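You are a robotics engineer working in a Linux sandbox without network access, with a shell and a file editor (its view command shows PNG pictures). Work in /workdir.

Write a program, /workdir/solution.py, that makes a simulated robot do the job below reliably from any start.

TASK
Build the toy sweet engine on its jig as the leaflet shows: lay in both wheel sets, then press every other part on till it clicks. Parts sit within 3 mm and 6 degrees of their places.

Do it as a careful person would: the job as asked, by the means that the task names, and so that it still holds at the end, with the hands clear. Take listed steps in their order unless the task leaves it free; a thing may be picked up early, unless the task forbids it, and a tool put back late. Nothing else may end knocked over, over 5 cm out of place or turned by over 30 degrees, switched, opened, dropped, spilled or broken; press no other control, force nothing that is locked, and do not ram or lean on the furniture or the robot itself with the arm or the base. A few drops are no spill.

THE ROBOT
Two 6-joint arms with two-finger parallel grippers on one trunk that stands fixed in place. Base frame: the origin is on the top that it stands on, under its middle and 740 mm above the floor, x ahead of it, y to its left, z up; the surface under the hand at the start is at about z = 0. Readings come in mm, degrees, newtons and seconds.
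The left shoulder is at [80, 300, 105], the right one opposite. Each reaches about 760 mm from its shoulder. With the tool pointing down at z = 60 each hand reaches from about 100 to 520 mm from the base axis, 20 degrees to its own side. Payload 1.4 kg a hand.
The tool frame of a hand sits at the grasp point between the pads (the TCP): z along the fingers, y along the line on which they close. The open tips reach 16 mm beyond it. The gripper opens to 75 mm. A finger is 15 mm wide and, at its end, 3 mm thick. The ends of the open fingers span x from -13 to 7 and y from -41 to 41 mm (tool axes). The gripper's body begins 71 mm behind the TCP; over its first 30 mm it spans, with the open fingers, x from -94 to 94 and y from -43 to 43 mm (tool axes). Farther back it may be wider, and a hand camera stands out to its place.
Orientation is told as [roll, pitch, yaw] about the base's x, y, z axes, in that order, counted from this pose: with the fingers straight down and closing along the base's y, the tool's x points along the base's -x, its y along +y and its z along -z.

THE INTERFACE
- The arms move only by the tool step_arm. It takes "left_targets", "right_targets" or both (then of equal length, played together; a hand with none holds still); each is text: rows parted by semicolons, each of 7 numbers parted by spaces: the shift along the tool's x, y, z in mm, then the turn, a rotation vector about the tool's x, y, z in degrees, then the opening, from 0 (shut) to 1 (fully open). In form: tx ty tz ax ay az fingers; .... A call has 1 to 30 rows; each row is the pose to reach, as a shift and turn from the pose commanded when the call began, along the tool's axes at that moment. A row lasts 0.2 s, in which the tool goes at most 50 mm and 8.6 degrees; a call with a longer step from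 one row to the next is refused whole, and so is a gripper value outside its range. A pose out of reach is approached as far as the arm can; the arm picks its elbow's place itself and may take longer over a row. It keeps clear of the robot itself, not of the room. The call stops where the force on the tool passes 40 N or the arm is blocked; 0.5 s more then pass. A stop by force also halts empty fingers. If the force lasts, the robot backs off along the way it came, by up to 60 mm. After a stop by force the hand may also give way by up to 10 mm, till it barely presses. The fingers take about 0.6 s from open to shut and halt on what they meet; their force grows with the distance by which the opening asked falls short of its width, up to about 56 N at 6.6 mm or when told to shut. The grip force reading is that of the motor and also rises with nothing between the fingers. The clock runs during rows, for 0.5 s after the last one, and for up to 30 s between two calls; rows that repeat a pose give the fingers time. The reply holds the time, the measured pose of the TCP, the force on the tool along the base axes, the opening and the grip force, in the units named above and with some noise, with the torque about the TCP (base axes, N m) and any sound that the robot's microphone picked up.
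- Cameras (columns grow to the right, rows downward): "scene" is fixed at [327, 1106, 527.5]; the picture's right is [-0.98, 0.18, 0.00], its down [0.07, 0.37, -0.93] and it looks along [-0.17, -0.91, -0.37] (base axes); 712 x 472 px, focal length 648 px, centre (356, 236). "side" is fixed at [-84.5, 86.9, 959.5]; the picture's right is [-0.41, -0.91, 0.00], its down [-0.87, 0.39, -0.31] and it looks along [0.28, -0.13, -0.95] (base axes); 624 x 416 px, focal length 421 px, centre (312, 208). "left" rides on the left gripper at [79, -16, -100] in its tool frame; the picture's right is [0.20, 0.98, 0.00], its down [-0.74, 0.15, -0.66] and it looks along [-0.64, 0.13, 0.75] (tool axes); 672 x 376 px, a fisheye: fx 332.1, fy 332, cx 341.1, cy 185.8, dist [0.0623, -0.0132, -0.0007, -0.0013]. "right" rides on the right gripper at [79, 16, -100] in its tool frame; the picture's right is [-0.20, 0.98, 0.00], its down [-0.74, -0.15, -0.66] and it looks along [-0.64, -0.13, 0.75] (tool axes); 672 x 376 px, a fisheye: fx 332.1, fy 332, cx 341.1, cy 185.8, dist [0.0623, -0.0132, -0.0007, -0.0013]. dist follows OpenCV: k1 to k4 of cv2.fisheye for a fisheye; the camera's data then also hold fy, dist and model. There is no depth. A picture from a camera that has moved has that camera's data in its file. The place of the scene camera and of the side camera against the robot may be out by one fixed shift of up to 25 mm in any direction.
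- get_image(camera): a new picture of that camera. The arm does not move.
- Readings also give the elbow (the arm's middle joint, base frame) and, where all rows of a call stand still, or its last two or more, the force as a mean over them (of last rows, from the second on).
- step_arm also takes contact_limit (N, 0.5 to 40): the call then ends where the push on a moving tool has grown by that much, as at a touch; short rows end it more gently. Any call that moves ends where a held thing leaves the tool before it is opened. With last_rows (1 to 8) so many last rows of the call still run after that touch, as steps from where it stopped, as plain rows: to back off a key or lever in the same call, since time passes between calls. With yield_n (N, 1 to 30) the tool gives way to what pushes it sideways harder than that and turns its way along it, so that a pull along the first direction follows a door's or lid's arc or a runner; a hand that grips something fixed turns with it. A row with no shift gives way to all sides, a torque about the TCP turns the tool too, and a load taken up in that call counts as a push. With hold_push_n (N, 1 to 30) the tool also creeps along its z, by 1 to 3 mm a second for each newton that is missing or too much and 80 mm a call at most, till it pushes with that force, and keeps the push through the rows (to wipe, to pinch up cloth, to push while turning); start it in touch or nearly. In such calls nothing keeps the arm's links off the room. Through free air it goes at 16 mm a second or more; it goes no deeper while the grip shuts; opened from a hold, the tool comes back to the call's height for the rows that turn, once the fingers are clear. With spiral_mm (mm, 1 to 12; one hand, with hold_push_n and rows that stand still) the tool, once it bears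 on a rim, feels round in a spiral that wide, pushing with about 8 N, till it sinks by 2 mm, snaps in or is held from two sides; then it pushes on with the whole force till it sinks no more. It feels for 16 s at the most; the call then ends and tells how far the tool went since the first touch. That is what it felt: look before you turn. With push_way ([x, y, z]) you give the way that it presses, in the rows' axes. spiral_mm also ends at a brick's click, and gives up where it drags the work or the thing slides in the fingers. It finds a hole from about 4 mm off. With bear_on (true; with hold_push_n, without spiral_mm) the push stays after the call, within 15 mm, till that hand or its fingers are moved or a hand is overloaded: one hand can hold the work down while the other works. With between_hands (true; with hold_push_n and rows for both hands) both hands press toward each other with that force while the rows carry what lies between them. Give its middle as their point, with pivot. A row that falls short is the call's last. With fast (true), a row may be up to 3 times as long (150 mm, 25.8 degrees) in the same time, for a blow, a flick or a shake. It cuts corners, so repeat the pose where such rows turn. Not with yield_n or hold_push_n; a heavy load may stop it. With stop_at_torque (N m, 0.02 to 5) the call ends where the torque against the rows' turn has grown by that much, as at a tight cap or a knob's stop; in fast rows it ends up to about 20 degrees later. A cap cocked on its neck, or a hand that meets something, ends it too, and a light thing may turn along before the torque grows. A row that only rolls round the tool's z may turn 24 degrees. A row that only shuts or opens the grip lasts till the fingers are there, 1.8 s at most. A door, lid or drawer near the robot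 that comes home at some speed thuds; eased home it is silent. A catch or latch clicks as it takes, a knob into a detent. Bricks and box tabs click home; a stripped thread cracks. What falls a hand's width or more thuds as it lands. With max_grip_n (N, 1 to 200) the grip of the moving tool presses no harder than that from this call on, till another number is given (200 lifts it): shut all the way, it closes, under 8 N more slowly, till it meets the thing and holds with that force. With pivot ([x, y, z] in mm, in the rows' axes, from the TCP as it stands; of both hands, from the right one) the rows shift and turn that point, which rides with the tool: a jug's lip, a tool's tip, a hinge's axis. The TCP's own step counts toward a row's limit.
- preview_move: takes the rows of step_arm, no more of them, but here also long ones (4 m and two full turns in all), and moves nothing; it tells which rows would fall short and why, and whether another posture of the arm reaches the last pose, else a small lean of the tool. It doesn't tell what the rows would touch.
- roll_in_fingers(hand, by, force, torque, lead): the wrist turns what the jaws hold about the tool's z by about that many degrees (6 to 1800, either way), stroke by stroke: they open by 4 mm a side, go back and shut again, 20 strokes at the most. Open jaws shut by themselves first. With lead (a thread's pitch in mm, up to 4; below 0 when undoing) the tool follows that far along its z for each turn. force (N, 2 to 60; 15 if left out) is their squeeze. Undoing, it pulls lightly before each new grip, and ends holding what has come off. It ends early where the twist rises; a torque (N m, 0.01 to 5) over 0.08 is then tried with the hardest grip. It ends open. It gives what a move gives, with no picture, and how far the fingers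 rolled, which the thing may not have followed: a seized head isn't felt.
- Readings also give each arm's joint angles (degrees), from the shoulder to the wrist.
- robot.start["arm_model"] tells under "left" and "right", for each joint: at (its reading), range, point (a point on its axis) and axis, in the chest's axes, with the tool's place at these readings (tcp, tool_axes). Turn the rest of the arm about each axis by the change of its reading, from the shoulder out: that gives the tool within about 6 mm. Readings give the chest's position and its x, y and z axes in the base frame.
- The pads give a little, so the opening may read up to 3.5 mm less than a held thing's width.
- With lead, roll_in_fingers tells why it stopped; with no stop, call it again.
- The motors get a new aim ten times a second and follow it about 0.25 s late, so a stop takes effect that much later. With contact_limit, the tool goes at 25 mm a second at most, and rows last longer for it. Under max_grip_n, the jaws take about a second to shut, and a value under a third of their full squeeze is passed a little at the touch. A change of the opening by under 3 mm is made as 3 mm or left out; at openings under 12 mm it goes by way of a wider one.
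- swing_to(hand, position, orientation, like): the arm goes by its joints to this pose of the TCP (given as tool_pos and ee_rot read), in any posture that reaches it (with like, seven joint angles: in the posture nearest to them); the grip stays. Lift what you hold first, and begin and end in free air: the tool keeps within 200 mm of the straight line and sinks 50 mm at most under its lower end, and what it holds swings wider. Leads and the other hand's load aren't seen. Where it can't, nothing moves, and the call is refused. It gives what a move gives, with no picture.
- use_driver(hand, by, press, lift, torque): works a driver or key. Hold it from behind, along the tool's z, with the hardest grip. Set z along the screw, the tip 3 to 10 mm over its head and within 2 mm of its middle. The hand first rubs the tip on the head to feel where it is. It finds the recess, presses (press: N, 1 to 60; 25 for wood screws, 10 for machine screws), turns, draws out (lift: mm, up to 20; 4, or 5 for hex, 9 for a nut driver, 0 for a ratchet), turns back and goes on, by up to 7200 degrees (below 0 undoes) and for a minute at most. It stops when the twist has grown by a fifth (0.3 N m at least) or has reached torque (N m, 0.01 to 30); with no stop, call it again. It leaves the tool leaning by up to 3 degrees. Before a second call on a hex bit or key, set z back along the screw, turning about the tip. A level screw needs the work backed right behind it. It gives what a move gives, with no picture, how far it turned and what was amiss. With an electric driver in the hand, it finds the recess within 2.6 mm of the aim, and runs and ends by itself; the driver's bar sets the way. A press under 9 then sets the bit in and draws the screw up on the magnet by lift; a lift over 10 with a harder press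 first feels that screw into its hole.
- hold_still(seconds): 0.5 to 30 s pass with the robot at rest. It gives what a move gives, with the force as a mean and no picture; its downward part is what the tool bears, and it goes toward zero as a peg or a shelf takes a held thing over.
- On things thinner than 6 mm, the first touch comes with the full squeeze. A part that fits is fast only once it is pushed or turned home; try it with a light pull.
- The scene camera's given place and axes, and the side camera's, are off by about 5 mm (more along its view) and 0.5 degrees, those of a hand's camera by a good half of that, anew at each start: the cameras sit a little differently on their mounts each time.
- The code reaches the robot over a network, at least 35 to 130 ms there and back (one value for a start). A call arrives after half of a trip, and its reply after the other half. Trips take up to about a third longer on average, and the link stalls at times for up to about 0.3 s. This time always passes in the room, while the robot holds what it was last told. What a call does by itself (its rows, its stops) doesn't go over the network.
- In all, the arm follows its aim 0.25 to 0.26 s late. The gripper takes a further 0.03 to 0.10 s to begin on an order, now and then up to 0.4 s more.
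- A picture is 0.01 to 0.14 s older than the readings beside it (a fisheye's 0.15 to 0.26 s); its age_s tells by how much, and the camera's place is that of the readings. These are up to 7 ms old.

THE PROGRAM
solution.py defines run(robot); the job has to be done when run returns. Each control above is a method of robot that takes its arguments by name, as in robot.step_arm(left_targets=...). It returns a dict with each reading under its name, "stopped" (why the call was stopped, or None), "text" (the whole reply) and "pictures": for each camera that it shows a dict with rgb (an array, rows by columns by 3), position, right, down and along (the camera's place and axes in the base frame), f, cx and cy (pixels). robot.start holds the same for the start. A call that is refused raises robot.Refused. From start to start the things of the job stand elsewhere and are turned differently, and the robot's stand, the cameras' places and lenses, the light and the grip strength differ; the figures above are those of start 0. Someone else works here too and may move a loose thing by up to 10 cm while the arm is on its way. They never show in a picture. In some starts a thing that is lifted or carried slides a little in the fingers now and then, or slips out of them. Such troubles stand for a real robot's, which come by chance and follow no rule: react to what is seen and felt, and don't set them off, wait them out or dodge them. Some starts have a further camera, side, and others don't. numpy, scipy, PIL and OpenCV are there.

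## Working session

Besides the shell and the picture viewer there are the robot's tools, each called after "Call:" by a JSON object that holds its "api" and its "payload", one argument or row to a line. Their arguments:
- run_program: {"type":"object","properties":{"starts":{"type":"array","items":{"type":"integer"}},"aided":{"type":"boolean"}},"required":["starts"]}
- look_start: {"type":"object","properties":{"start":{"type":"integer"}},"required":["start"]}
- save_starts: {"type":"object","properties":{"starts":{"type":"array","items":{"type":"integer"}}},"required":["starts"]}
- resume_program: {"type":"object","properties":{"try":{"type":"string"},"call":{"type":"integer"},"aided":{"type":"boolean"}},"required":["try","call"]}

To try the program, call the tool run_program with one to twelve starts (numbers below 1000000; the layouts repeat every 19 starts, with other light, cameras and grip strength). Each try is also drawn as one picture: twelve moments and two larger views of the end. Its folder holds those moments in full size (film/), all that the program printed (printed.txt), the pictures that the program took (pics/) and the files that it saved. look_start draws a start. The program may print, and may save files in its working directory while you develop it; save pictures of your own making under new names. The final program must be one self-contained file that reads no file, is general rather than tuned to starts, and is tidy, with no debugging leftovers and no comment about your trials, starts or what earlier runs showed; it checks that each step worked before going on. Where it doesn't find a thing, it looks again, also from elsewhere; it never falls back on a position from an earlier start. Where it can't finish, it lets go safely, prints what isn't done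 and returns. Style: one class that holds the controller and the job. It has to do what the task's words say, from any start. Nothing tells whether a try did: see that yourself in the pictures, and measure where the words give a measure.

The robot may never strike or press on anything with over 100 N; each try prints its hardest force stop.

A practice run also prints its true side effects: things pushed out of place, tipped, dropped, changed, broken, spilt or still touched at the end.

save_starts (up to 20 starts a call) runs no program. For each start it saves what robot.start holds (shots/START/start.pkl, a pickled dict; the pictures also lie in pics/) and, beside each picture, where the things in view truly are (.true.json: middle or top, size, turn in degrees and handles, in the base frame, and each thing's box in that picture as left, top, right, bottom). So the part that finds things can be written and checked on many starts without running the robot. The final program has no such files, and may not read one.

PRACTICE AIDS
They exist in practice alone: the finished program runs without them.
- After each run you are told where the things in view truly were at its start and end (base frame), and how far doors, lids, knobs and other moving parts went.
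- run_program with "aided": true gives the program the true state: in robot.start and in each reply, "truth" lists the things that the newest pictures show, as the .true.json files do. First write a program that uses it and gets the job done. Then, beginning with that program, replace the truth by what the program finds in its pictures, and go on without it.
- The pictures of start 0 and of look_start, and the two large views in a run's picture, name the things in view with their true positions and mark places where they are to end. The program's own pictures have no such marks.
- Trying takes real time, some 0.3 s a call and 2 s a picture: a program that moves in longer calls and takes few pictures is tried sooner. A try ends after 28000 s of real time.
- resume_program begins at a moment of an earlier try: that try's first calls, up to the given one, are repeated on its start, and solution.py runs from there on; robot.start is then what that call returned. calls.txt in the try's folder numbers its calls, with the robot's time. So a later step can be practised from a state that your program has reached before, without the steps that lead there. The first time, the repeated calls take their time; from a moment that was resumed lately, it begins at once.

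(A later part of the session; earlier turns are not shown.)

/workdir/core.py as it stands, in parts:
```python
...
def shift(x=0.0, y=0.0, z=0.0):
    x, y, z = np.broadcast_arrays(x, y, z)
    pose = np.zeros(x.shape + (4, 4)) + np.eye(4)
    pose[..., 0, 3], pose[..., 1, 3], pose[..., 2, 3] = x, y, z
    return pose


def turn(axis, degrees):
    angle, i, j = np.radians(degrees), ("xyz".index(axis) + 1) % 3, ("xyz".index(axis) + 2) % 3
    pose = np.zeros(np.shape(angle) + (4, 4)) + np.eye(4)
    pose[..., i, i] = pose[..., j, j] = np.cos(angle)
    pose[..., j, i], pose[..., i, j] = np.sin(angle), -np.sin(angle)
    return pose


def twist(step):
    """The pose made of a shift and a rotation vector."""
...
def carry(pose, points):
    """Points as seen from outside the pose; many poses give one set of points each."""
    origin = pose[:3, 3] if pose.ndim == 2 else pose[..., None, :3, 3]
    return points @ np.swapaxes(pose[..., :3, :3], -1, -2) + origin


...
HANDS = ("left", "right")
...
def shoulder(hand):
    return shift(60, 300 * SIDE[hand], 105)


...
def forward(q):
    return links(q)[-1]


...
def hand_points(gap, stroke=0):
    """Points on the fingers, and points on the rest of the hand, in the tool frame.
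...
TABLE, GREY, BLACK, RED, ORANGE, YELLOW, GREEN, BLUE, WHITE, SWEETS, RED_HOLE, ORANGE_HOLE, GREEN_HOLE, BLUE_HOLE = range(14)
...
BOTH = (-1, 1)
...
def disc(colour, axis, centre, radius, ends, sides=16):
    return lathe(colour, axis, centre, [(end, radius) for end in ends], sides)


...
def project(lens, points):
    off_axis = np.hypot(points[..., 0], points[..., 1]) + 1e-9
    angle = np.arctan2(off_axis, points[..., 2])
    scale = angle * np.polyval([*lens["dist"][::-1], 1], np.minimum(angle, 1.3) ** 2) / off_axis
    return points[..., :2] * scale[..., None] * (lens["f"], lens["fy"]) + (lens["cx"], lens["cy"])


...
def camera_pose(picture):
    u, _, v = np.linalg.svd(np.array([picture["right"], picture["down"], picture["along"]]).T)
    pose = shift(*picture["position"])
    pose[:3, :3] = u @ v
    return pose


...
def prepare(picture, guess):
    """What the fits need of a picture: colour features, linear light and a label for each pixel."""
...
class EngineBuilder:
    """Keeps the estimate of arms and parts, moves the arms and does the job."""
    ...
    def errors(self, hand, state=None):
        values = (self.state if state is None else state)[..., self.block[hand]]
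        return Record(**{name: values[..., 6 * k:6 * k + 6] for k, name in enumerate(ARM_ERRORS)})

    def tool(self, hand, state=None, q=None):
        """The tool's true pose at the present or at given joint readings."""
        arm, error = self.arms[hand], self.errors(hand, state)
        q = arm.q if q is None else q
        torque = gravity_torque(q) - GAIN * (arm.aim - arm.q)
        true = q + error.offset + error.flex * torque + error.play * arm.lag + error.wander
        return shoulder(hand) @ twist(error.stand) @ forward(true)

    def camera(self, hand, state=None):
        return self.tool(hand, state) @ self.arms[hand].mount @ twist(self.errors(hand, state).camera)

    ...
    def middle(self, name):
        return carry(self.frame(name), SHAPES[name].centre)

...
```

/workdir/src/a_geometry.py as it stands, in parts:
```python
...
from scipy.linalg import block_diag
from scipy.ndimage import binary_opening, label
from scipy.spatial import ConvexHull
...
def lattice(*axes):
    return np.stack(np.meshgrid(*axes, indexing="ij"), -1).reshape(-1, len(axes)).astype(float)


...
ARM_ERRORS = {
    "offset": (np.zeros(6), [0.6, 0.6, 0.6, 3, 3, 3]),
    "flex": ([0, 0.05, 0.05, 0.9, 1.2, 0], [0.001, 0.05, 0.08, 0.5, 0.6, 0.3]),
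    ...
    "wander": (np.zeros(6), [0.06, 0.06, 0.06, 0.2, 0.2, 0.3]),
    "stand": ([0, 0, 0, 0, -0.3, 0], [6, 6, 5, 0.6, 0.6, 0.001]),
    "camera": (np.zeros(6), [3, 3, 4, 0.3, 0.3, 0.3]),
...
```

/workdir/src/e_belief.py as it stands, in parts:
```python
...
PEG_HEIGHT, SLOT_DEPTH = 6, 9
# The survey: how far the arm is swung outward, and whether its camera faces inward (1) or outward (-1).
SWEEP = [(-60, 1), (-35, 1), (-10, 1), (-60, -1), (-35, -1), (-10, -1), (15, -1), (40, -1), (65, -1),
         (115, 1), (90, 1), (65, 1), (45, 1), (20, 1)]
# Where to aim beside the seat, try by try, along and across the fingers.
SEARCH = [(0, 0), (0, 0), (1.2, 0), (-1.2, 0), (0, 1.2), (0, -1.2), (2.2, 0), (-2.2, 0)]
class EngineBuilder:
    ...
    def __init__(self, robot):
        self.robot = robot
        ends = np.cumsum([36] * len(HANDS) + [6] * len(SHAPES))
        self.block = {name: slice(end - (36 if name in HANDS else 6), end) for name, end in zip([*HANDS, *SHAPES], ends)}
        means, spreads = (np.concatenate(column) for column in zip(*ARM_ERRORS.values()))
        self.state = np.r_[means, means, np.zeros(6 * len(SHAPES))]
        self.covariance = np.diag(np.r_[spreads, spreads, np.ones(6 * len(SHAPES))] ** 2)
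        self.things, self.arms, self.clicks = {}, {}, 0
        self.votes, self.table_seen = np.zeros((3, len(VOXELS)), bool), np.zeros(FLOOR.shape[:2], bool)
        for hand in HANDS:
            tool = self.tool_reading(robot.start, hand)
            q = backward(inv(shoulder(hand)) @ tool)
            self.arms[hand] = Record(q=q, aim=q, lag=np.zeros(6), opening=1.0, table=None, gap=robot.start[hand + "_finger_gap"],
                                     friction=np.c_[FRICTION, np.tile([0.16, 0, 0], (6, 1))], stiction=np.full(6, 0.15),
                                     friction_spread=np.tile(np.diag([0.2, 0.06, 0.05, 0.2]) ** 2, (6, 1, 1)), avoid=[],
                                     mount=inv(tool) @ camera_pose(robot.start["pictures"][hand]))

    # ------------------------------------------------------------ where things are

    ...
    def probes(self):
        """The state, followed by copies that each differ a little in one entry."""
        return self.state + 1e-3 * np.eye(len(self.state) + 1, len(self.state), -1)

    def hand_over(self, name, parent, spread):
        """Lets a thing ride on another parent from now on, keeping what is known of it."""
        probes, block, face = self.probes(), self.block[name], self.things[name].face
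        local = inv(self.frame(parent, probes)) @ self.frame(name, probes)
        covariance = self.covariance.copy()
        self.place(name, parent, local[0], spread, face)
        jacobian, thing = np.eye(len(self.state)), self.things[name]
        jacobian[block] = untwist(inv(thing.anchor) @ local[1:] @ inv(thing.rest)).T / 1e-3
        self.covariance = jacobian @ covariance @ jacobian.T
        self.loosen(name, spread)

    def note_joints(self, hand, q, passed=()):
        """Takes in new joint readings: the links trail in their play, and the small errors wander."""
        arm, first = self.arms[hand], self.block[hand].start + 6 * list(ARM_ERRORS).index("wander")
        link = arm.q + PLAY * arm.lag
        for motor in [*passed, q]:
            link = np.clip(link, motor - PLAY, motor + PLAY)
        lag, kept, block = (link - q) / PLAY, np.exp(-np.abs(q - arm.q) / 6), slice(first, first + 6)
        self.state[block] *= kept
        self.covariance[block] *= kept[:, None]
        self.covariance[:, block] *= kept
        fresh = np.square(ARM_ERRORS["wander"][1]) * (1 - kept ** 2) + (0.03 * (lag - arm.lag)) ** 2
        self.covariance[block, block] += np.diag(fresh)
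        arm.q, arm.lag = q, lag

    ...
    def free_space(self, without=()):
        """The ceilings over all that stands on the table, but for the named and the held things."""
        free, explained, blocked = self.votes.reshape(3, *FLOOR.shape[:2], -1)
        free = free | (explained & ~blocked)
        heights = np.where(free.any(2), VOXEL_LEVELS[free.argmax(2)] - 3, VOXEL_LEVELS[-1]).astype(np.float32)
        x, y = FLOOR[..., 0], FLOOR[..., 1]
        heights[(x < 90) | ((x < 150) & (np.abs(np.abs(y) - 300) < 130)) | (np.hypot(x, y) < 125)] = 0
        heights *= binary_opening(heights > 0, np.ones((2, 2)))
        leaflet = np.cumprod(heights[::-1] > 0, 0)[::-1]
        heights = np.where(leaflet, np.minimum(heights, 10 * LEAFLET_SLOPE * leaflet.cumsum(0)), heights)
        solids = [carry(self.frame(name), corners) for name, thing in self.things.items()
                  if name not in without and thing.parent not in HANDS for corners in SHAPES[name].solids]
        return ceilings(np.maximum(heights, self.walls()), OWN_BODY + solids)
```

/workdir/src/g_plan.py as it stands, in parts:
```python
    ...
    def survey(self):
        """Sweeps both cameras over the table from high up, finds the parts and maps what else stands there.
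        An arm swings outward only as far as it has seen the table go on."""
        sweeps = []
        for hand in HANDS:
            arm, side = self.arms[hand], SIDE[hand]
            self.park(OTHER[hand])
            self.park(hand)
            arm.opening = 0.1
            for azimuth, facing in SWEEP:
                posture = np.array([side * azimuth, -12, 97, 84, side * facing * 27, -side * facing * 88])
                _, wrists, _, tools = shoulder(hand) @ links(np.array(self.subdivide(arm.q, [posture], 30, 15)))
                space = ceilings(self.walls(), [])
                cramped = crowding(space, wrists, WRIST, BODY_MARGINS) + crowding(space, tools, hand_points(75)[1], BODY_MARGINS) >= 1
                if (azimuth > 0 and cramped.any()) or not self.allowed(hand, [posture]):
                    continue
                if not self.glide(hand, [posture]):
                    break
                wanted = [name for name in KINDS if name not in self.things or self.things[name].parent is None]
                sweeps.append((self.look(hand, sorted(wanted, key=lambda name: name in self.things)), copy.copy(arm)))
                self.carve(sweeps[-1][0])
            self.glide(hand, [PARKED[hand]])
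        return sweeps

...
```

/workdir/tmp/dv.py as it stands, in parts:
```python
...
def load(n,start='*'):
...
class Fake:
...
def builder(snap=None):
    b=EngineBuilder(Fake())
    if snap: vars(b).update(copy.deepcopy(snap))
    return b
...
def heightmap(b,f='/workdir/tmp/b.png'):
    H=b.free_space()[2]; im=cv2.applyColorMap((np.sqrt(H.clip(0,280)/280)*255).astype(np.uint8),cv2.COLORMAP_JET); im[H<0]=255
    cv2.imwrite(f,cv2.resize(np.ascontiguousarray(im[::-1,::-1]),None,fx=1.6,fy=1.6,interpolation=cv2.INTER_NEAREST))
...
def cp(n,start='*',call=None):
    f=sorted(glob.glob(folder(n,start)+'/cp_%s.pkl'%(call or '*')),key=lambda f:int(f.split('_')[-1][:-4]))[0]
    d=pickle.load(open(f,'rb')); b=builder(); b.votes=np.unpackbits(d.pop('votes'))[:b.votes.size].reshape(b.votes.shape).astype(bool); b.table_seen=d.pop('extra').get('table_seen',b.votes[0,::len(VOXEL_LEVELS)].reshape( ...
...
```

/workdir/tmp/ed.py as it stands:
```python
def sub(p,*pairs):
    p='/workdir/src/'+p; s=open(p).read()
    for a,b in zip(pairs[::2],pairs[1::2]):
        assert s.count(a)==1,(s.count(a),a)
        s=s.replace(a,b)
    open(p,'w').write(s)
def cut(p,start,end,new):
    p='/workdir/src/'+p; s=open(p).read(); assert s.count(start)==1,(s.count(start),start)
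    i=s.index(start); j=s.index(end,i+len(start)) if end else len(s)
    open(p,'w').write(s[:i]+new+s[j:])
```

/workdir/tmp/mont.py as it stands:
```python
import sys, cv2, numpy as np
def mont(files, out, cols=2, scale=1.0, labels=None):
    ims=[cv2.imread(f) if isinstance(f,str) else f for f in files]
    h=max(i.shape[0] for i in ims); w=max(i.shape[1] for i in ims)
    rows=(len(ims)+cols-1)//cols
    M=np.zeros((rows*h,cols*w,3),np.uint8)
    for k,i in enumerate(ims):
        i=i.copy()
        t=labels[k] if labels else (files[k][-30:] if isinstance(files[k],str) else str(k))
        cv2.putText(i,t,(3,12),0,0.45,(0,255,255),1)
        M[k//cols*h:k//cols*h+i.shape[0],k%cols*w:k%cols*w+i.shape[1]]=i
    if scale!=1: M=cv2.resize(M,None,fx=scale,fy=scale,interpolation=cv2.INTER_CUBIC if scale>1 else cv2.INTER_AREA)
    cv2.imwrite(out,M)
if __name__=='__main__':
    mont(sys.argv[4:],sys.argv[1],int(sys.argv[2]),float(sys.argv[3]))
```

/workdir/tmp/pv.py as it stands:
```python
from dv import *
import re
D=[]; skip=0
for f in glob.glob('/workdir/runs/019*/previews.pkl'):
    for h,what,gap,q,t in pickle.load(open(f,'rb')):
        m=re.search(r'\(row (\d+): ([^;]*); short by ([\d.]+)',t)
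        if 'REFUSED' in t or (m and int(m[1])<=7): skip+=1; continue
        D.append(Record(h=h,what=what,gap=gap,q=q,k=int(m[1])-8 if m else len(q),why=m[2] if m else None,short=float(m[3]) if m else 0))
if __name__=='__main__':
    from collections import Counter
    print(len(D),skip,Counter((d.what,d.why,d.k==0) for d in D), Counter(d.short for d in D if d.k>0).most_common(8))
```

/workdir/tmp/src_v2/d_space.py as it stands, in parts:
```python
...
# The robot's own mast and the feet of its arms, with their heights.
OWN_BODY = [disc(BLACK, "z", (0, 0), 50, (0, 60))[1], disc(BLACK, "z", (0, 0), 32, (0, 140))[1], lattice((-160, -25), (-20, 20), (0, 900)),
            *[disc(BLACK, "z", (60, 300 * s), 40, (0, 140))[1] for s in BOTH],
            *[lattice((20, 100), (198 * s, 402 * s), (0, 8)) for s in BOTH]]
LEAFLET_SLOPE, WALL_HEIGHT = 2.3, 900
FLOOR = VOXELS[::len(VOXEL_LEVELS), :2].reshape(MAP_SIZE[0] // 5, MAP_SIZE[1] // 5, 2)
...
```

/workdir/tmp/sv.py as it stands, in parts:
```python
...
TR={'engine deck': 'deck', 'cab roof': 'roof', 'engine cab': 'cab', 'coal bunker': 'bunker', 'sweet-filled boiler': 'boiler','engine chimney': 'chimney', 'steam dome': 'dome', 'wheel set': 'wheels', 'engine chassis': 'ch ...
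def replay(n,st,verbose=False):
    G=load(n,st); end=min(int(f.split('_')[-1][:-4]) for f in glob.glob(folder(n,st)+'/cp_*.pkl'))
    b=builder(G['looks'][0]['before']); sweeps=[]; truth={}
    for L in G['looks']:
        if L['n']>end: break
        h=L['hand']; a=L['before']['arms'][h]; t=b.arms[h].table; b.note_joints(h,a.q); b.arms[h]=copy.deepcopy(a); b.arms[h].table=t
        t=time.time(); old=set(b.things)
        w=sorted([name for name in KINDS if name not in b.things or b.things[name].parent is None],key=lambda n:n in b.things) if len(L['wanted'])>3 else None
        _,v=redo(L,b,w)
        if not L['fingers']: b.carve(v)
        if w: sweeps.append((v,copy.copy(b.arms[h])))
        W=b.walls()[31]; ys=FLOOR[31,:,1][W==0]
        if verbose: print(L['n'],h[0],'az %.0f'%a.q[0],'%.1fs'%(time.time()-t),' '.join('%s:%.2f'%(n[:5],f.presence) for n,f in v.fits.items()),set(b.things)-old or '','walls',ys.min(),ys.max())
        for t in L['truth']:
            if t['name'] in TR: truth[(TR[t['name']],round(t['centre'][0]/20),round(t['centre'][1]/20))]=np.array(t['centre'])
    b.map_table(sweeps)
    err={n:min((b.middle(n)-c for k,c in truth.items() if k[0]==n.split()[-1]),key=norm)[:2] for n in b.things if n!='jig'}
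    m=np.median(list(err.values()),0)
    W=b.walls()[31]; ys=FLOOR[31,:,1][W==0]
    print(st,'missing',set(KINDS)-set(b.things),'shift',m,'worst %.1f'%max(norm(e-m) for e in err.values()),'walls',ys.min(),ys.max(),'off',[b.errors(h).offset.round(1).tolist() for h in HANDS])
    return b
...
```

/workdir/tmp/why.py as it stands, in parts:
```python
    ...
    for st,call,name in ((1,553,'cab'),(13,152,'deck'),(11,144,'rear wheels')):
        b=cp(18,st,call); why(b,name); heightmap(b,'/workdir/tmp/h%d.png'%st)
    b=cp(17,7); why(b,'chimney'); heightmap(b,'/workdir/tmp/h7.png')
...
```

View /workdir/tmp/a.png

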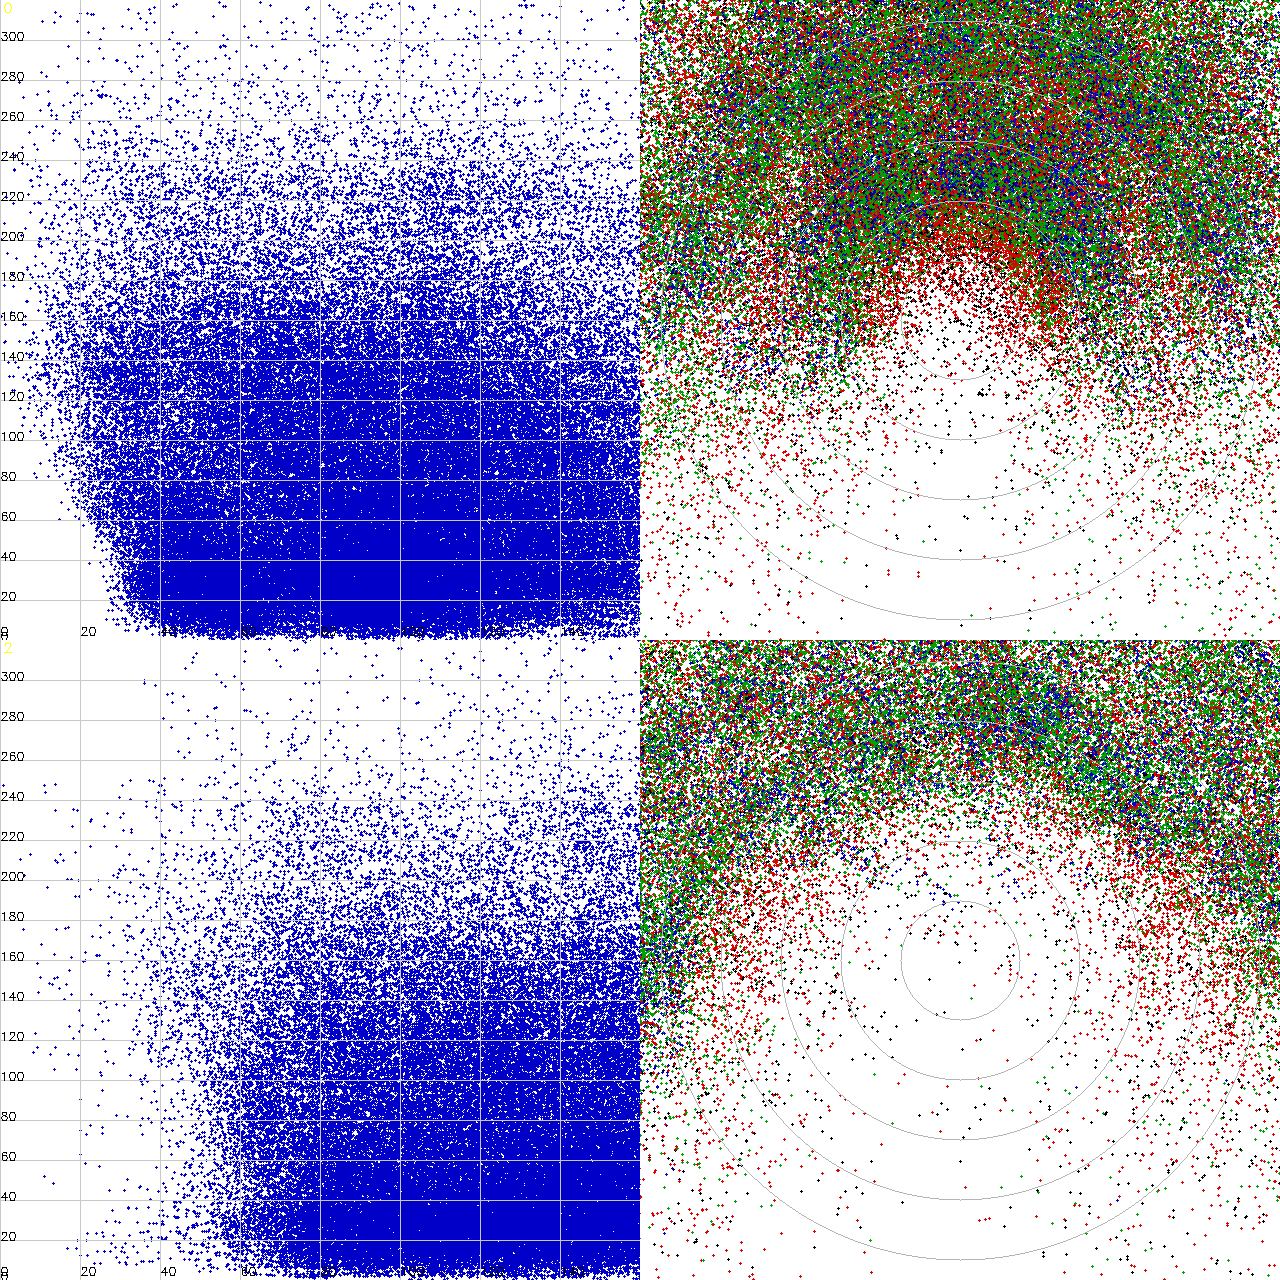

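```bash
cd /workdir && cat > tmp/t.py <<'E'
from pv import *
ims=[]
G=load(18,15); C=[]
for L in G['looks'][12:]:
    b=builder(L['after']); cam=b.camera(L['hand']); V=prepare(L['picture'],None) if not C else V
    p=carry(inv(cam),np.array([0,0,50.])); px=project(V.lens,p)
    if p[2]>0 and 80<px[0]<590 and 50<px[1]<330 and all(norm(cam[:3,3]-c[2][:3,3])>110 for c in C): C.append((norm(p),L,cam))
print([(round(c[0]),c[2][:3,3].round()) for c in C], [b.middle('chassis')])
for d,L,cam in sorted(C,key=lambda c:c[0])[:4]:
    V=prepare(L['picture'],None); c=project(V.lens,carry(inv(cam),np.array([0,0,50.]))); Z=3
    M=np.array([[Z,0,300-Z*c[0]],[0,Z,300-Z*c[1]]]); im=cv2.warpAffine((255*(L['picture']['rgb'][:,:,::-1]/255.)**.6).astype(np.uint8),M,(600,600),flags=cv2.INTER_CUBIC)
    a=np.radians(np.arange(0,360,6))
    for r,z,col in ((50,0,(0,0,255)),(50,60,(0,255,0)),(32,140,(255,255,0))):
        for p in project(V.lens,carry(inv(cam),np.c_[r*np.cos(a),r*np.sin(a),0*a+z])): cv2.circle(im,tuple((M[:,:2]@p+M[:,2]).astype(int)),1,col,-1)
    ims.append(im)
mont(ims,'/workdir/tmp/a.png',2,1)
E
python3 tmp/t.py
```

```text
[(381, array([252., 237., 209.])), (279, array([229., 122., 152.])), (224, array([117., -89., 219.])), (235, array([189., -12., 188.]))] [array([244.07, 152.02,  24.12])]
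```

View /workdir/tmp/a.png

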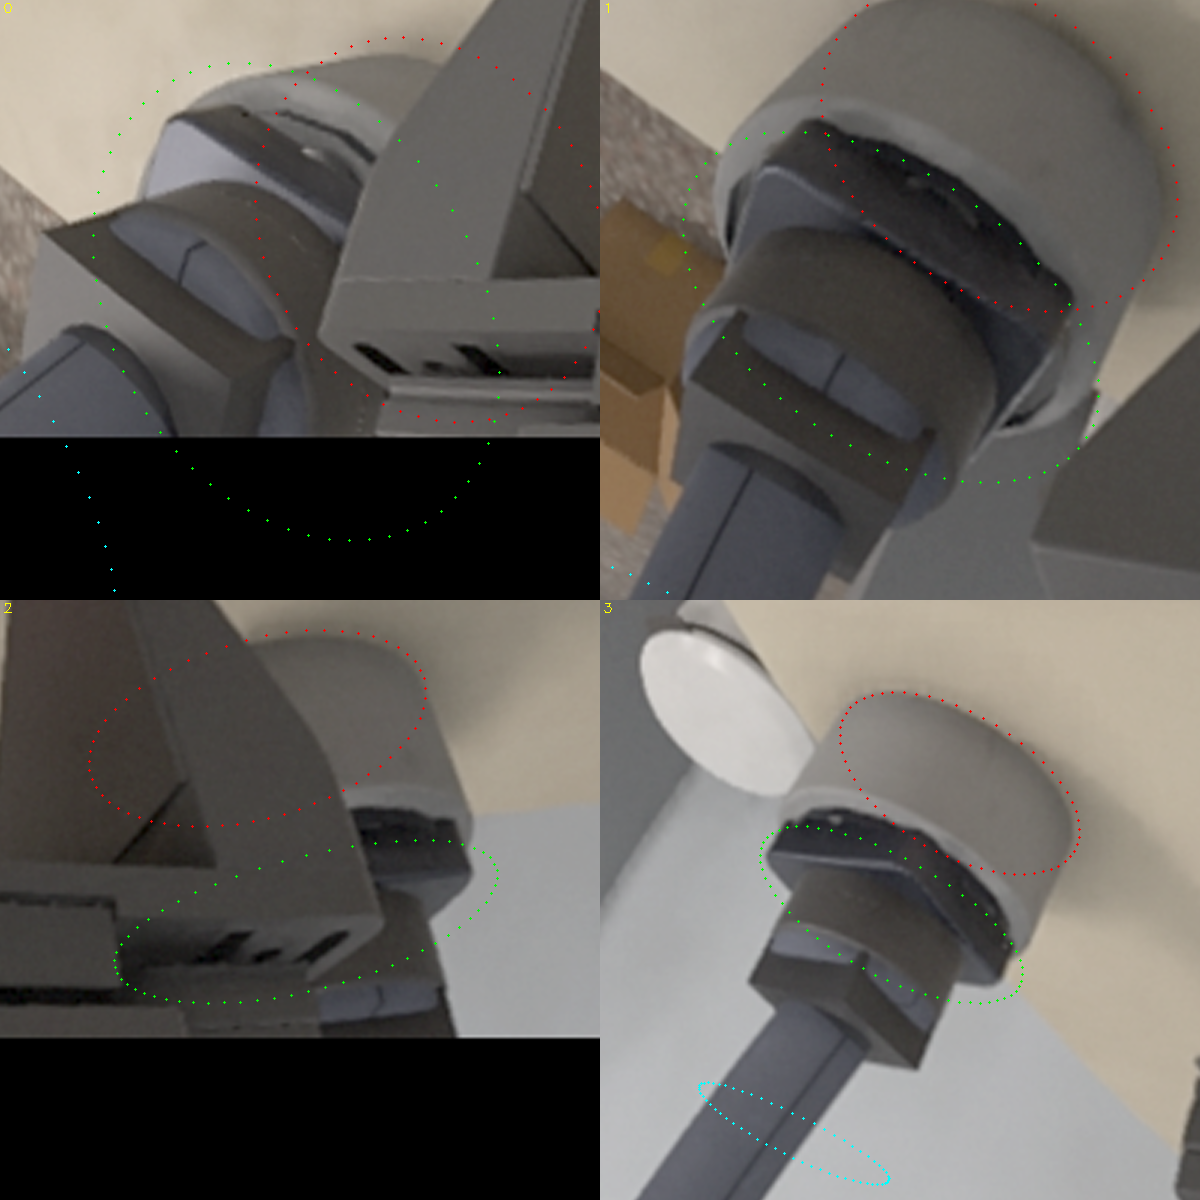

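```bash
cd /workdir && cat > tmp/t.py <<'E'
from pv import *
ims=[]
for st in (1,16,12):
  G=load(18,st); C=[]; V=prepare(G['looks'][0]['picture'],None)
  for L in G['looks'][12:]:
    b=builder(L['after']); cam=b.camera(L['hand'])
    p=carry(inv(cam),np.array([0,0,20.])); px=project(V.lens,p)
    if p[2]>0 and 80<px[0]<590 and 50<px[1]<330 and (abs(px[0]-340)>170 or px[1]<80) and all(norm(cam[:3,3]-c[2][:3,3])>150 for c in C): C.append((norm(p),L,cam))
  print(st,b.middle('chassis'),[t['centre'] for L in G['looks'] for t in L['truth'] if 'chassis' in t['name']][-1],[(b.errors(h).stand[:3],b.errors(h).offset[0].round(1)) for h in HANDS])
  for d,L,cam in sorted(C,key=lambda c:c[0])[:2]:
    V=prepare(L['picture'],None); c=project(V.lens,carry(inv(cam),np.array([0,0,30.]))); Z=2.4
    M=np.array([[Z,0,200-Z*c[0]],[0,Z,200-Z*c[1]]]); im=cv2.warpAffine((255*(L['picture']['rgb'][:,:,::-1]/255.)**.6).astype(np.uint8),M,(400,400),flags=cv2.INTER_CUBIC)
    a=np.radians(np.arange(0,360,6))
    for r,z,col in ((50,0,(0,0,255)),(50,45,(0,255,0)),(30,80,(255,255,0))):
        for p in project(V.lens,carry(inv(cam),np.c_[r*np.cos(a),r*np.sin(a),0*a+z])): cv2.circle(im,tuple((M[:,:2]@p+M[:,2]).astype(int)),1,col,-1)
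    ims.append(im)
mont(ims,'/workdir/tmp/a.png',3,1)
R=[]
for d in D:
    if d.what==1 and d.why and d.k:
        P=carry(forward(d.q[d.k-1]),np.vstack(hand_points(d.gap))); R.append(np.where(P[:,2]<75,norm(P[:,:2],axis=1),200).min())
print(np.percentile(R,[2,10,25,50,75,90,98]))
E
python3 tmp/t.py
```

```text
1 [254.2  -21.89  24.13] [265.0, -18.0, 24.0] [(array([ 3.39,  1.85, -3.66]), np.float64(0.4)), (array([-0.23, -6.61, -3.  ]), np.float64(-0.1))]
16 [236.39  42.85  24.06] [227.0, 46.0, 24.0] [(array([-7.9 ,  3.54,  2.83]), np.float64(-0.4)), (array([-0.25, -1.93,  0.43]), np.float64(-0.6))]
12 [247.32  36.    24.2 ] [237.0, 35.0, 24.0] [(array([ 0.9 , -1.52,  1.08]), np.float64(0.1)), (array([-7.53,  0.2 ,  3.37]), np.float64(0.1))]
[26.24 40.39 49.83 59.56 69.22 81.88 93.74]
```

View /workdir/tmp/a.png

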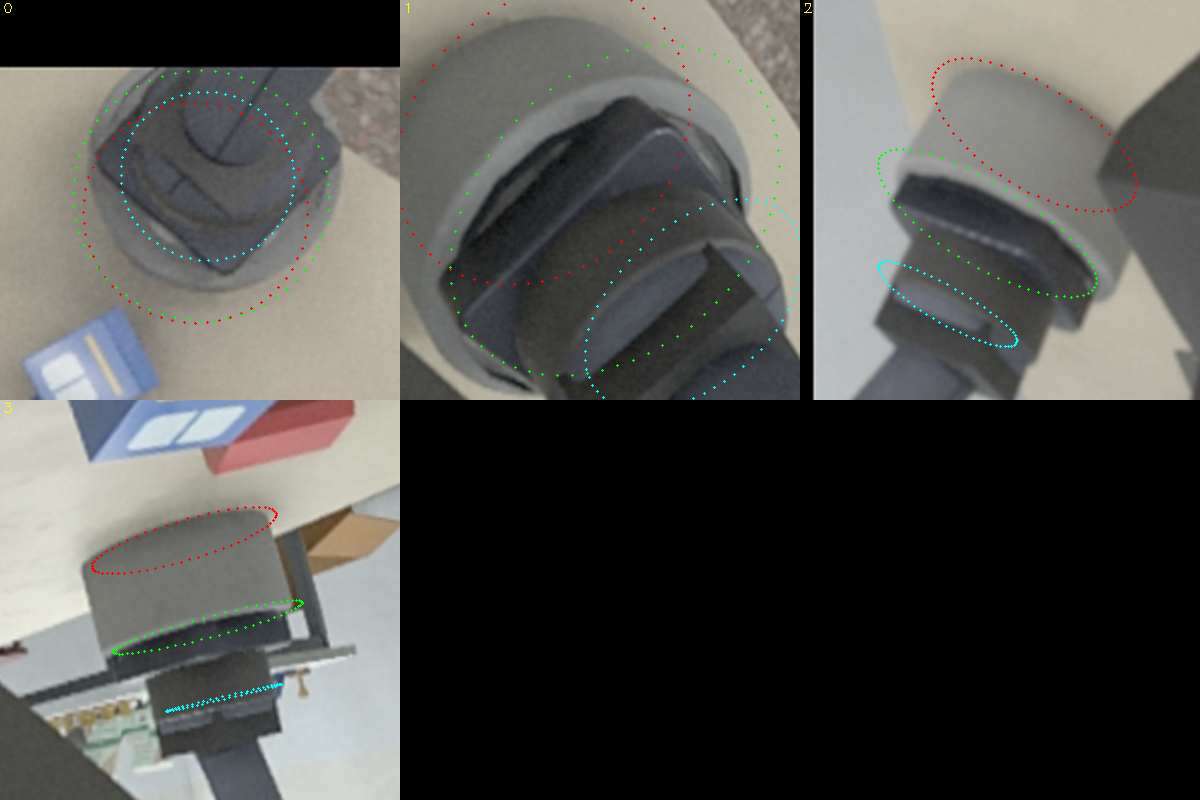

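```bash
cd /workdir && cat > tmp/t.py <<'E'
from dv import *
from sv import TR
rows=[]
for n,sts in ((19,(9,11,13,16,17,18)),(17,(0,1,2,3,5,6,7,8,10)),(18,(12,14,15))):
  for st in sts:
    b=cp(n,st); G=load(n,st); truth={}
    for L in G['looks'][:12]:
        for t in L['truth']:
            if t['name'] in TR: truth[(TR[t['name']],round(t['centre'][0]/20),round(t['centre'][1]/20))]=np.array(t['centre'])
    A=np.array([b.middle(k)[:2] for k in b.things if k!='jig']); B=np.array([min((c for k2,c in truth.items() if k2[0]==k.split()[-1]),key=lambda c:norm(c-b.middle(k)))[:2] for k in b.things if k!='jig'])
    a,bb=A-A.mean(0),B-B.mean(0); th=np.degrees(np.arctan2((a[:,0]*bb[:,1]-a[:,1]*bb[:,0]).sum(),(a*bb).sum())); W=shift(*B.mean(0))@turn('z',th)@shift(*-A.mean(0))
    s='%2d th %.1f scale %.3f'%(st,th,norm(bb)/norm(a))
    for h in HANDS:
        q=G['looks'][0]['before']['arms'][h].q; b.arms[h].aim=b.arms[h].q; T=W@b.tool(h,q=q); R=shoulder(h)@forward(q)
        e=T[:3,3]-R[:3,3]; S=(W@shoulder(h)@twist(b.errors(h).stand))[:3,3]-shoulder(h)[:3,3]; o=b.errors(h).offset+np.eye(6)[0]*th
        s+=' | tcp %s stand %s off %s'%(e.round(),S.round(),o.round(1)); rows.append(np.r_[e,S,o,b.errors(h).stand[3:5],b.errors(h).camera,b.errors(h).flex,b.errors(h).play])
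    if n==19: print(s)
R=np.array(rows); print(R.mean(0)); print(R.std(0))
X=np.c_[R[:,6:12],np.ones(len(R))]; c=np.linalg.lstsq(X,R[:,3:6],rcond=None)[0]; print(c.T,(R[:,3:6]-X@c).std(0))
q=np.array([0,25,76,79,0,0.]); print(-(forward(q+.01*np.eye(6))[:,:3,3]-forward(q)[:3,3]).T/.01)
E
python3 tmp/t.py
```

```text
 9 th -0.5 scale 0.998 | tcp [2. 0. 1.] stand [7. 0. 1.] off [-0.5  0.3  0.   1.4 -0.8  1.6] | tcp [1. 0. 0.] stand [-2. -2.  1.] off [-0.3  0.2 -0.  -0.9 -0.8  2. ]
11 th -0.6 scale 0.996 | tcp [-1.  2.  2.] stand [ 7. -1. -1.] off [-0.5 -0.2 -0.2  2.  -2.2 -0.8] | tcp [0. 2. 0.] stand [-12.  -4.   4.] off [-0.3  0.3  0.1 -3.2 -1.4  1.1]
13 th -0.6 scale 0.997 | tcp [-1. -0.  0.] stand [ 8. -3.  2.] off [ 0.2  0.5  0.1  2.2 -0.   3.4] | tcp [-0. -0.  0.] stand [-12.  -1.   3.] off [-0.3  0.4 -0.5 -2.4 -0.2  0.6]
16 th 0.5 scale 0.997 | tcp [-1.  4.  0.] stand [-21.   5.   5.] off [ 0.2 -0.2 -0.2 -4.7  0.5 -2.7] | tcp [ 0. -0. -0.] stand [-6.  0.  4.] off [-0.3  0.3  0.5 -2.2 -0.3 -0.3]
17 th -0.1 scale 0.999 | tcp [-1. -0. -1.] stand [-6.  1.  2.] off [-0.1  0.2 -0.1 -1.4 -0.3 -1.1] | tcp [ 0. -1.  0.] stand [-7.  0.  2.] off [-0.2  0.5  0.  -1.8 -0.5 -1.3]
18 th 1.1 scale 1.001 | tcp [-1.  2.  1.] stand [-23.  -2.   1.] off [ 0.7  0.  -0.3 -4.9  0.6  2. ] | tcp [-0. -1.  1.] stand [ 8.  2. -1.] off [ 0.1  0.1  0.   2.   1.1 -0.7]
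[ 0.41  0.24  0.71 -1.19 -0.23  1.09 -0.04  0.25  0.01 -0.45 -0.19  0.18  0.03 -0.82 -0.27 -0.39 -0.02 -0.03  0.04  0.    0.    0.06  0.04  0.49  0.73  0.16  0.15  0.   -0.    0.1   0.07  0.3 ]
[ 1.05  1.15  0.81 11.24  2.52  1.87  0.36  0.21  0.24  2.48  1.17  2.19  0.17  0.31  1.85  2.11  3.64  0.15  0.18  0.14  0.    0.02  0.02  0.18  0.29  0.15  0.03  0.01  0.01  0.03  0.03  0.07]
[[-1.39  0.56  4.46  4.29  0.2   0.    0.57]
 [-4.11 -1.55 -1.31  0.02  2.36 -0.72  0.59]
 [-0.07  0.72  1.01 -0.61 -0.28  0.02  0.57]] [0.94 0.85 1.15]
[[ 0.   -0.19  3.98  4.19 -0.   -0.  ]
 [-5.93 -0.   -0.   -0.    2.9  -0.77]
 [-0.    5.58  3.63 -0.77 -0.   -0.  ]]
```

```bash
cd /workdir
cat > tmp/p.py <<'E'
from ed import *
cut('a_geometry.py','    "offset": (','    "wander"','''    "offset": (np.zeros(6), [0.6, 0.6, 0.6, 3, 2.5, 3]),
    "flex": ([0, 0.06, 0.04, 0.5, 0.7, 0.15], [0.001, 0.05, 0.08, 0.4, 0.5, 0.3]),
    "play": ([0.16, 0, 0, 0.1, 0.1, 0.3], [0.06, 0.03, 0.03, 0.1, 0.1, 0.2]),
''')
sub('a_geometry.py','([0, 0, 0, 0, -0.3, 0], [6, 6, 5, 0.6, 0.6, 0.001])','([0, 0, 0, 0, -0.8, 0], [30, 10, 10, 0.4, 0.5, 0.001])')
sub('e_belief.py','''camera_pose(robot.start["pictures"][hand]))
''','''camera_pose(robot.start["pictures"][hand]))
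            self.anchor(hand, tool[:3, 3])
''','''    def hand_over(self''','''    def anchor(self, hand, position):
        """Tells the filter that the fingertips start near their reading, however far the hand is turned from its own."""
        places = self.tool(hand, self.probes())[:, :3, 3]
        jacobian = (places[1:] - places[0]).T / 1e-3
        gain = self.covariance @ jacobian.T @ inv(jacobian @ self.covariance @ jacobian.T + 2.5 ** 2 * np.eye(3))
        self.state += gain @ (position - places[0])
        self.covariance -= gain @ jacobian @ self.covariance

    def hand_over(self''')
cut('e_belief.py','# The survey: how far','# Where to aim beside','''# The survey: how far the arm is swung outward, how far the hand is rolled, and which way its camera faces.
SWEEP = [(-60, 27, -88), (-35, 27, -88), (-10, 27, -88), (-60, -20, 88), (-35, -5, 88), (-10, -5, 88), (15, -5, 88), (45, -20, 88),
         (105, 5, -88), (75, 20, -88), (45, 5, -88), (20, 27, -88), (0, 0, -88)]
''')
sub('g_plan.py','for azimuth, facing in SWEEP','for azimuth, roll, facing in SWEEP','side * facing * 27, -side * facing * 88]','side * roll, side * facing]')
cut('e_belief.py','        leaflet = np.cumprod','        solids = [','''        leaflet = binary_dilation(binary_opening(heights > 0, np.ones((12, 16))), np.ones((5, 7))) & (heights > 0)
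        inside = 10 * cv2.distanceTransform((heights > 0).astype(np.uint8), cv2.DIST_L2, 3)
        heights = np.minimum(heights, np.where(leaflet, 10 * LEAFLET_SLOPE * leaflet.cumsum(0), CLUTTER_HEIGHT + (inside / 5) ** 2))
''')
sub('a_geometry.py','import binary_opening','import binary_dilation, binary_opening')
cut('d_space.py','OWN_BODY = [','            *[lattice((20, 100)','''OWN_BODY = [*[disc(BLACK, "z", (0, 0), radius, (0, top))[1] for radius, top in ((50, 45), (46, 56), (32, 100), (15, 140))],
            lattice((-160, -15), (-20, 20), (0, 900)), *[disc(BLACK, "z", (60, 300 * s), 42, (0, 140))[1] for s in BOTH],
''')
sub('d_space.py','LEAFLET_SLOPE, WALL_HEIGHT = 2.3, 900','''# What no picture limits: a leaflet leans back, other things are no higher than their width makes likely.
LEAFLET_SLOPE, CLUTTER_HEIGHT, WALL_HEIGHT = 2.3, 60, 900''')
E
cd tmp && python3 p.py && cd .. && ./mk.sh tmp/full.py && cat > tmp/t.py <<'E'
from sv import *
from multiprocessing import Pool
def f(st):
    b=replay(19,st); heightmap(b,'/workdir/tmp/h%d.png'%st); G=load(19,st); L=G['looks'][3]; b.arms['left']=L['before']['arms']['left']; cam=b.camera('left'); V=prepare(L['picture'],None)
    im=(255*(L['picture']['rgb'][:,:,::-1]/255.)**.6).astype(np.uint8).copy()
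    for c in OWN_BODY:
        P=carry(inv(cam),c)
        for p in project(V.lens,P[P[:,2]>0]): cv2.circle(im,tuple(p.astype(int)),1,(0,0,255),-1)
    print(st,b.errors('left').stand); return im
ims=Pool(2).map(f,(18,16,13,11))
mont(ims[:1]+ims[2:3]+[cv2.resize(cv2.imread('/workdir/tmp/h%d.png'%s),(672,376)) for s in (18,16,13,11)],'/workdir/tmp/a.png',2,1)
E
OMP_NUM_THREADS=1 python3 tmp/t.py
```

```text
18 missing set() shift [9.16 1.55] worst 5.9 walls -525.0 625.0 off [[-0.4, 0.1, -0.3, -4.8, 0.6, 2.0], [-1.0, 0.0, 0.1, 2.0, 1.1, -0.8]]
18 [-9.6   4.72  1.29  0.23 -0.89 -0.  ]
13 missing set() shift [6.01 5.25] worst 3.7 walls -535.0 625.0 off [[0.8, 0.5, 0.1, 2.2, -0.0, 3.4], [0.3, 0.4, -0.5, -2.4, -0.2, 0.6]]
13 [ 8.07 -0.07  2.18 -0.08 -0.34  0.  ]
16 missing set() shift [11.  -3.2] worst 2.9 walls -575.0 655.0 off [[-0.2, -0.2, -0.2, -4.7, 0.5, -2.7], [-0.7, 0.3, 0.5, -2.2, -0.3, -0.3]]
16 [-7.02  3.19  5.23 -0.37 -0.12 -0.  ]
11 missing set() shift [-0.23  1.91] worst 4.3 walls -615.0 675.0 off [[0.1, -0.2, -0.2, 2.0, -2.2, -0.8], [0.3, 0.3, 0.1, -3.2, -1.4, 1.1]]
11 [ 3.36 -0.97 -1.09 -0.03 -0.59  0.  ]
```

View /workdir/tmp/a.png

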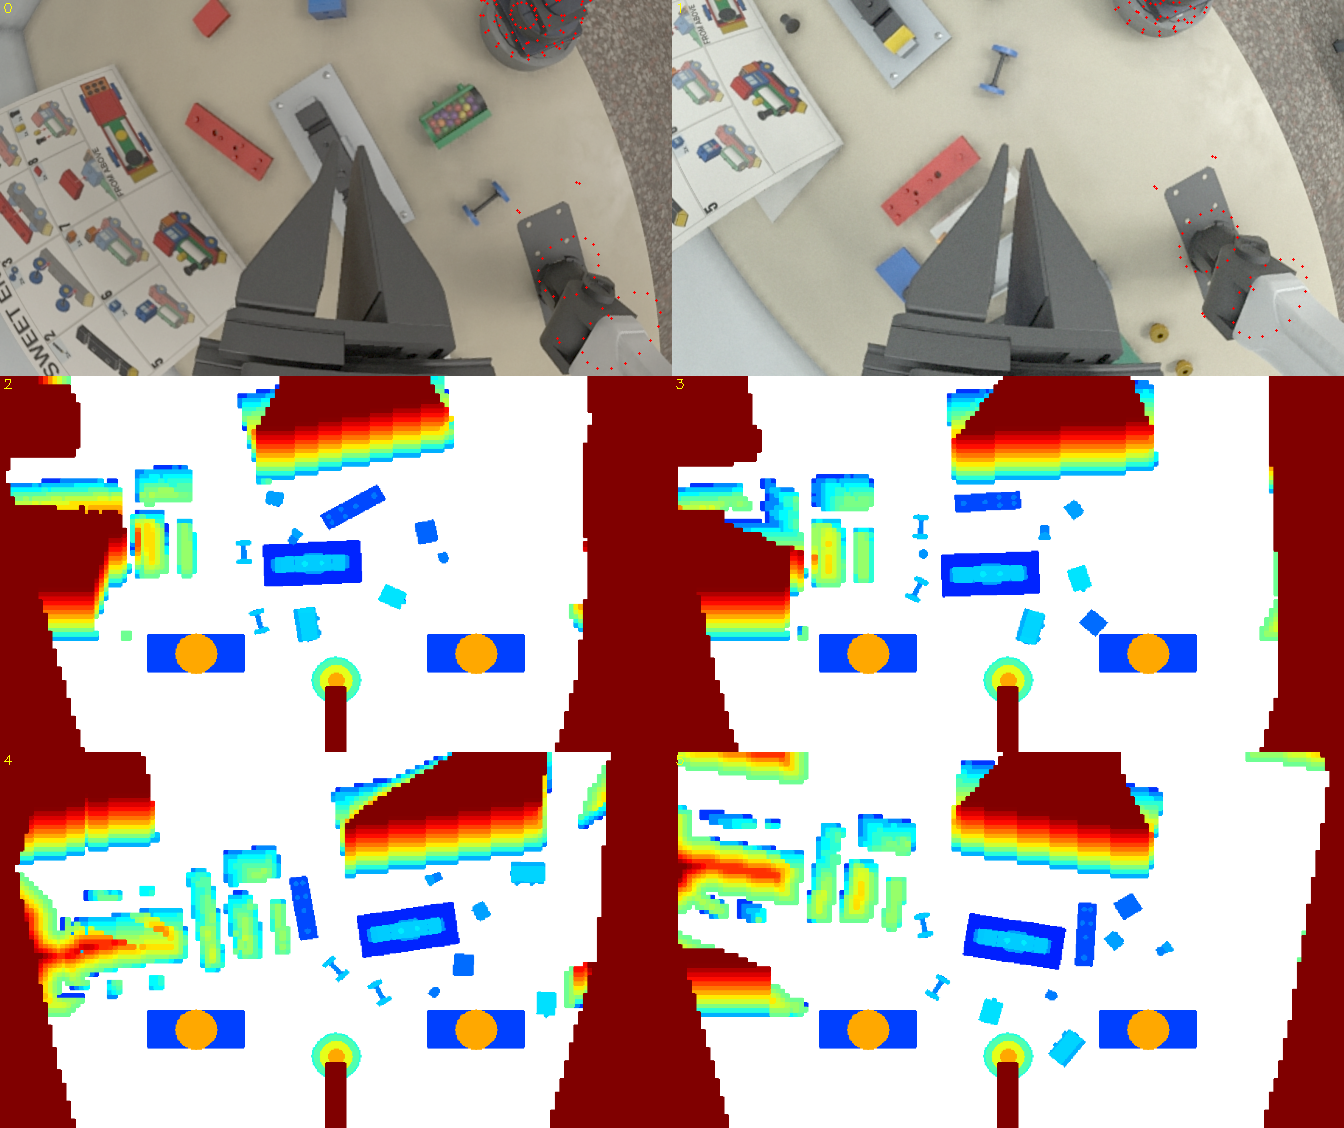

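```bash
cd /workdir && grep -c "def anchor" core.py && python3 - <<'E'
s=open('/workdir/tmp/sv.py').read()
s=s.replace("b=builder(G['looks'][0]['before']); sweeps","f=Fake(); f.start=pickle.load(open('/workdir/shots/%d/start.pkl'%st,'rb')) if st<19 else f.start; b=EngineBuilder(f) if st<19 else builder(G['looks'][0]['before']); sweeps")
open('/workdir/tmp/sv.py','w').write(s)
E
OMP_NUM_THREADS=1 python3 tmp/sv.py 19 "[18,16,13,11]";  OMP_NUM_THREADS=1 python3 tmp/sv.py 17 "[1,14]"
```

```text
1
18 missing set() shift [1.34 1.01] worst 2.0 walls -525.0 635.0 off [[0.3, 0.1, -0.3, -4.8, 0.6, 2.0], [-0.3, 0.1, 0.0, 2.1, 1.1, -0.7]]
16 missing set() shift [-0.07 -0.8 ] worst 2.7 walls -565.0 655.0 off [[0.0, -0.2, -0.2, -4.7, 0.5, -2.8], [-0.3, 0.3, 0.4, -2.1, -0.3, -0.3]]
13 missing set() shift [2.19 0.92] worst 1.7 walls -545.0 625.0 off [[0.3, 0.5, 0.2, 2.3, 0.1, 3.5], [-0.3, 0.5, -0.5, -2.4, -0.2, 0.7]]
11 missing set() shift [ 0.61 -1.82] worst 3.6 walls -615.0 675.0 off [[-0.4, -0.2, -0.2, 2.1, -2.2, -0.8], [-0.2, 0.4, 0.2, -3.2, -1.4, 1.1]]

1 missing set() shift [-0.35 -0.57] worst 1.5 walls -575.0 705.0 off [[0.1, 0.6, -0.2, 4.2, 2.4, -3.6], [-0.1, 0.7, 0.1, 2.5, -1.1, -0.0]]
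14 missing set() shift [0.63 1.72] worst 4.5 walls -595.0 705.0 off [[0.1, 0.4, -0.1, -1.3, 0.3, 1.5], [-0.3, 0.4, 0.2, 6.5, -1.4, 1.2]]
```

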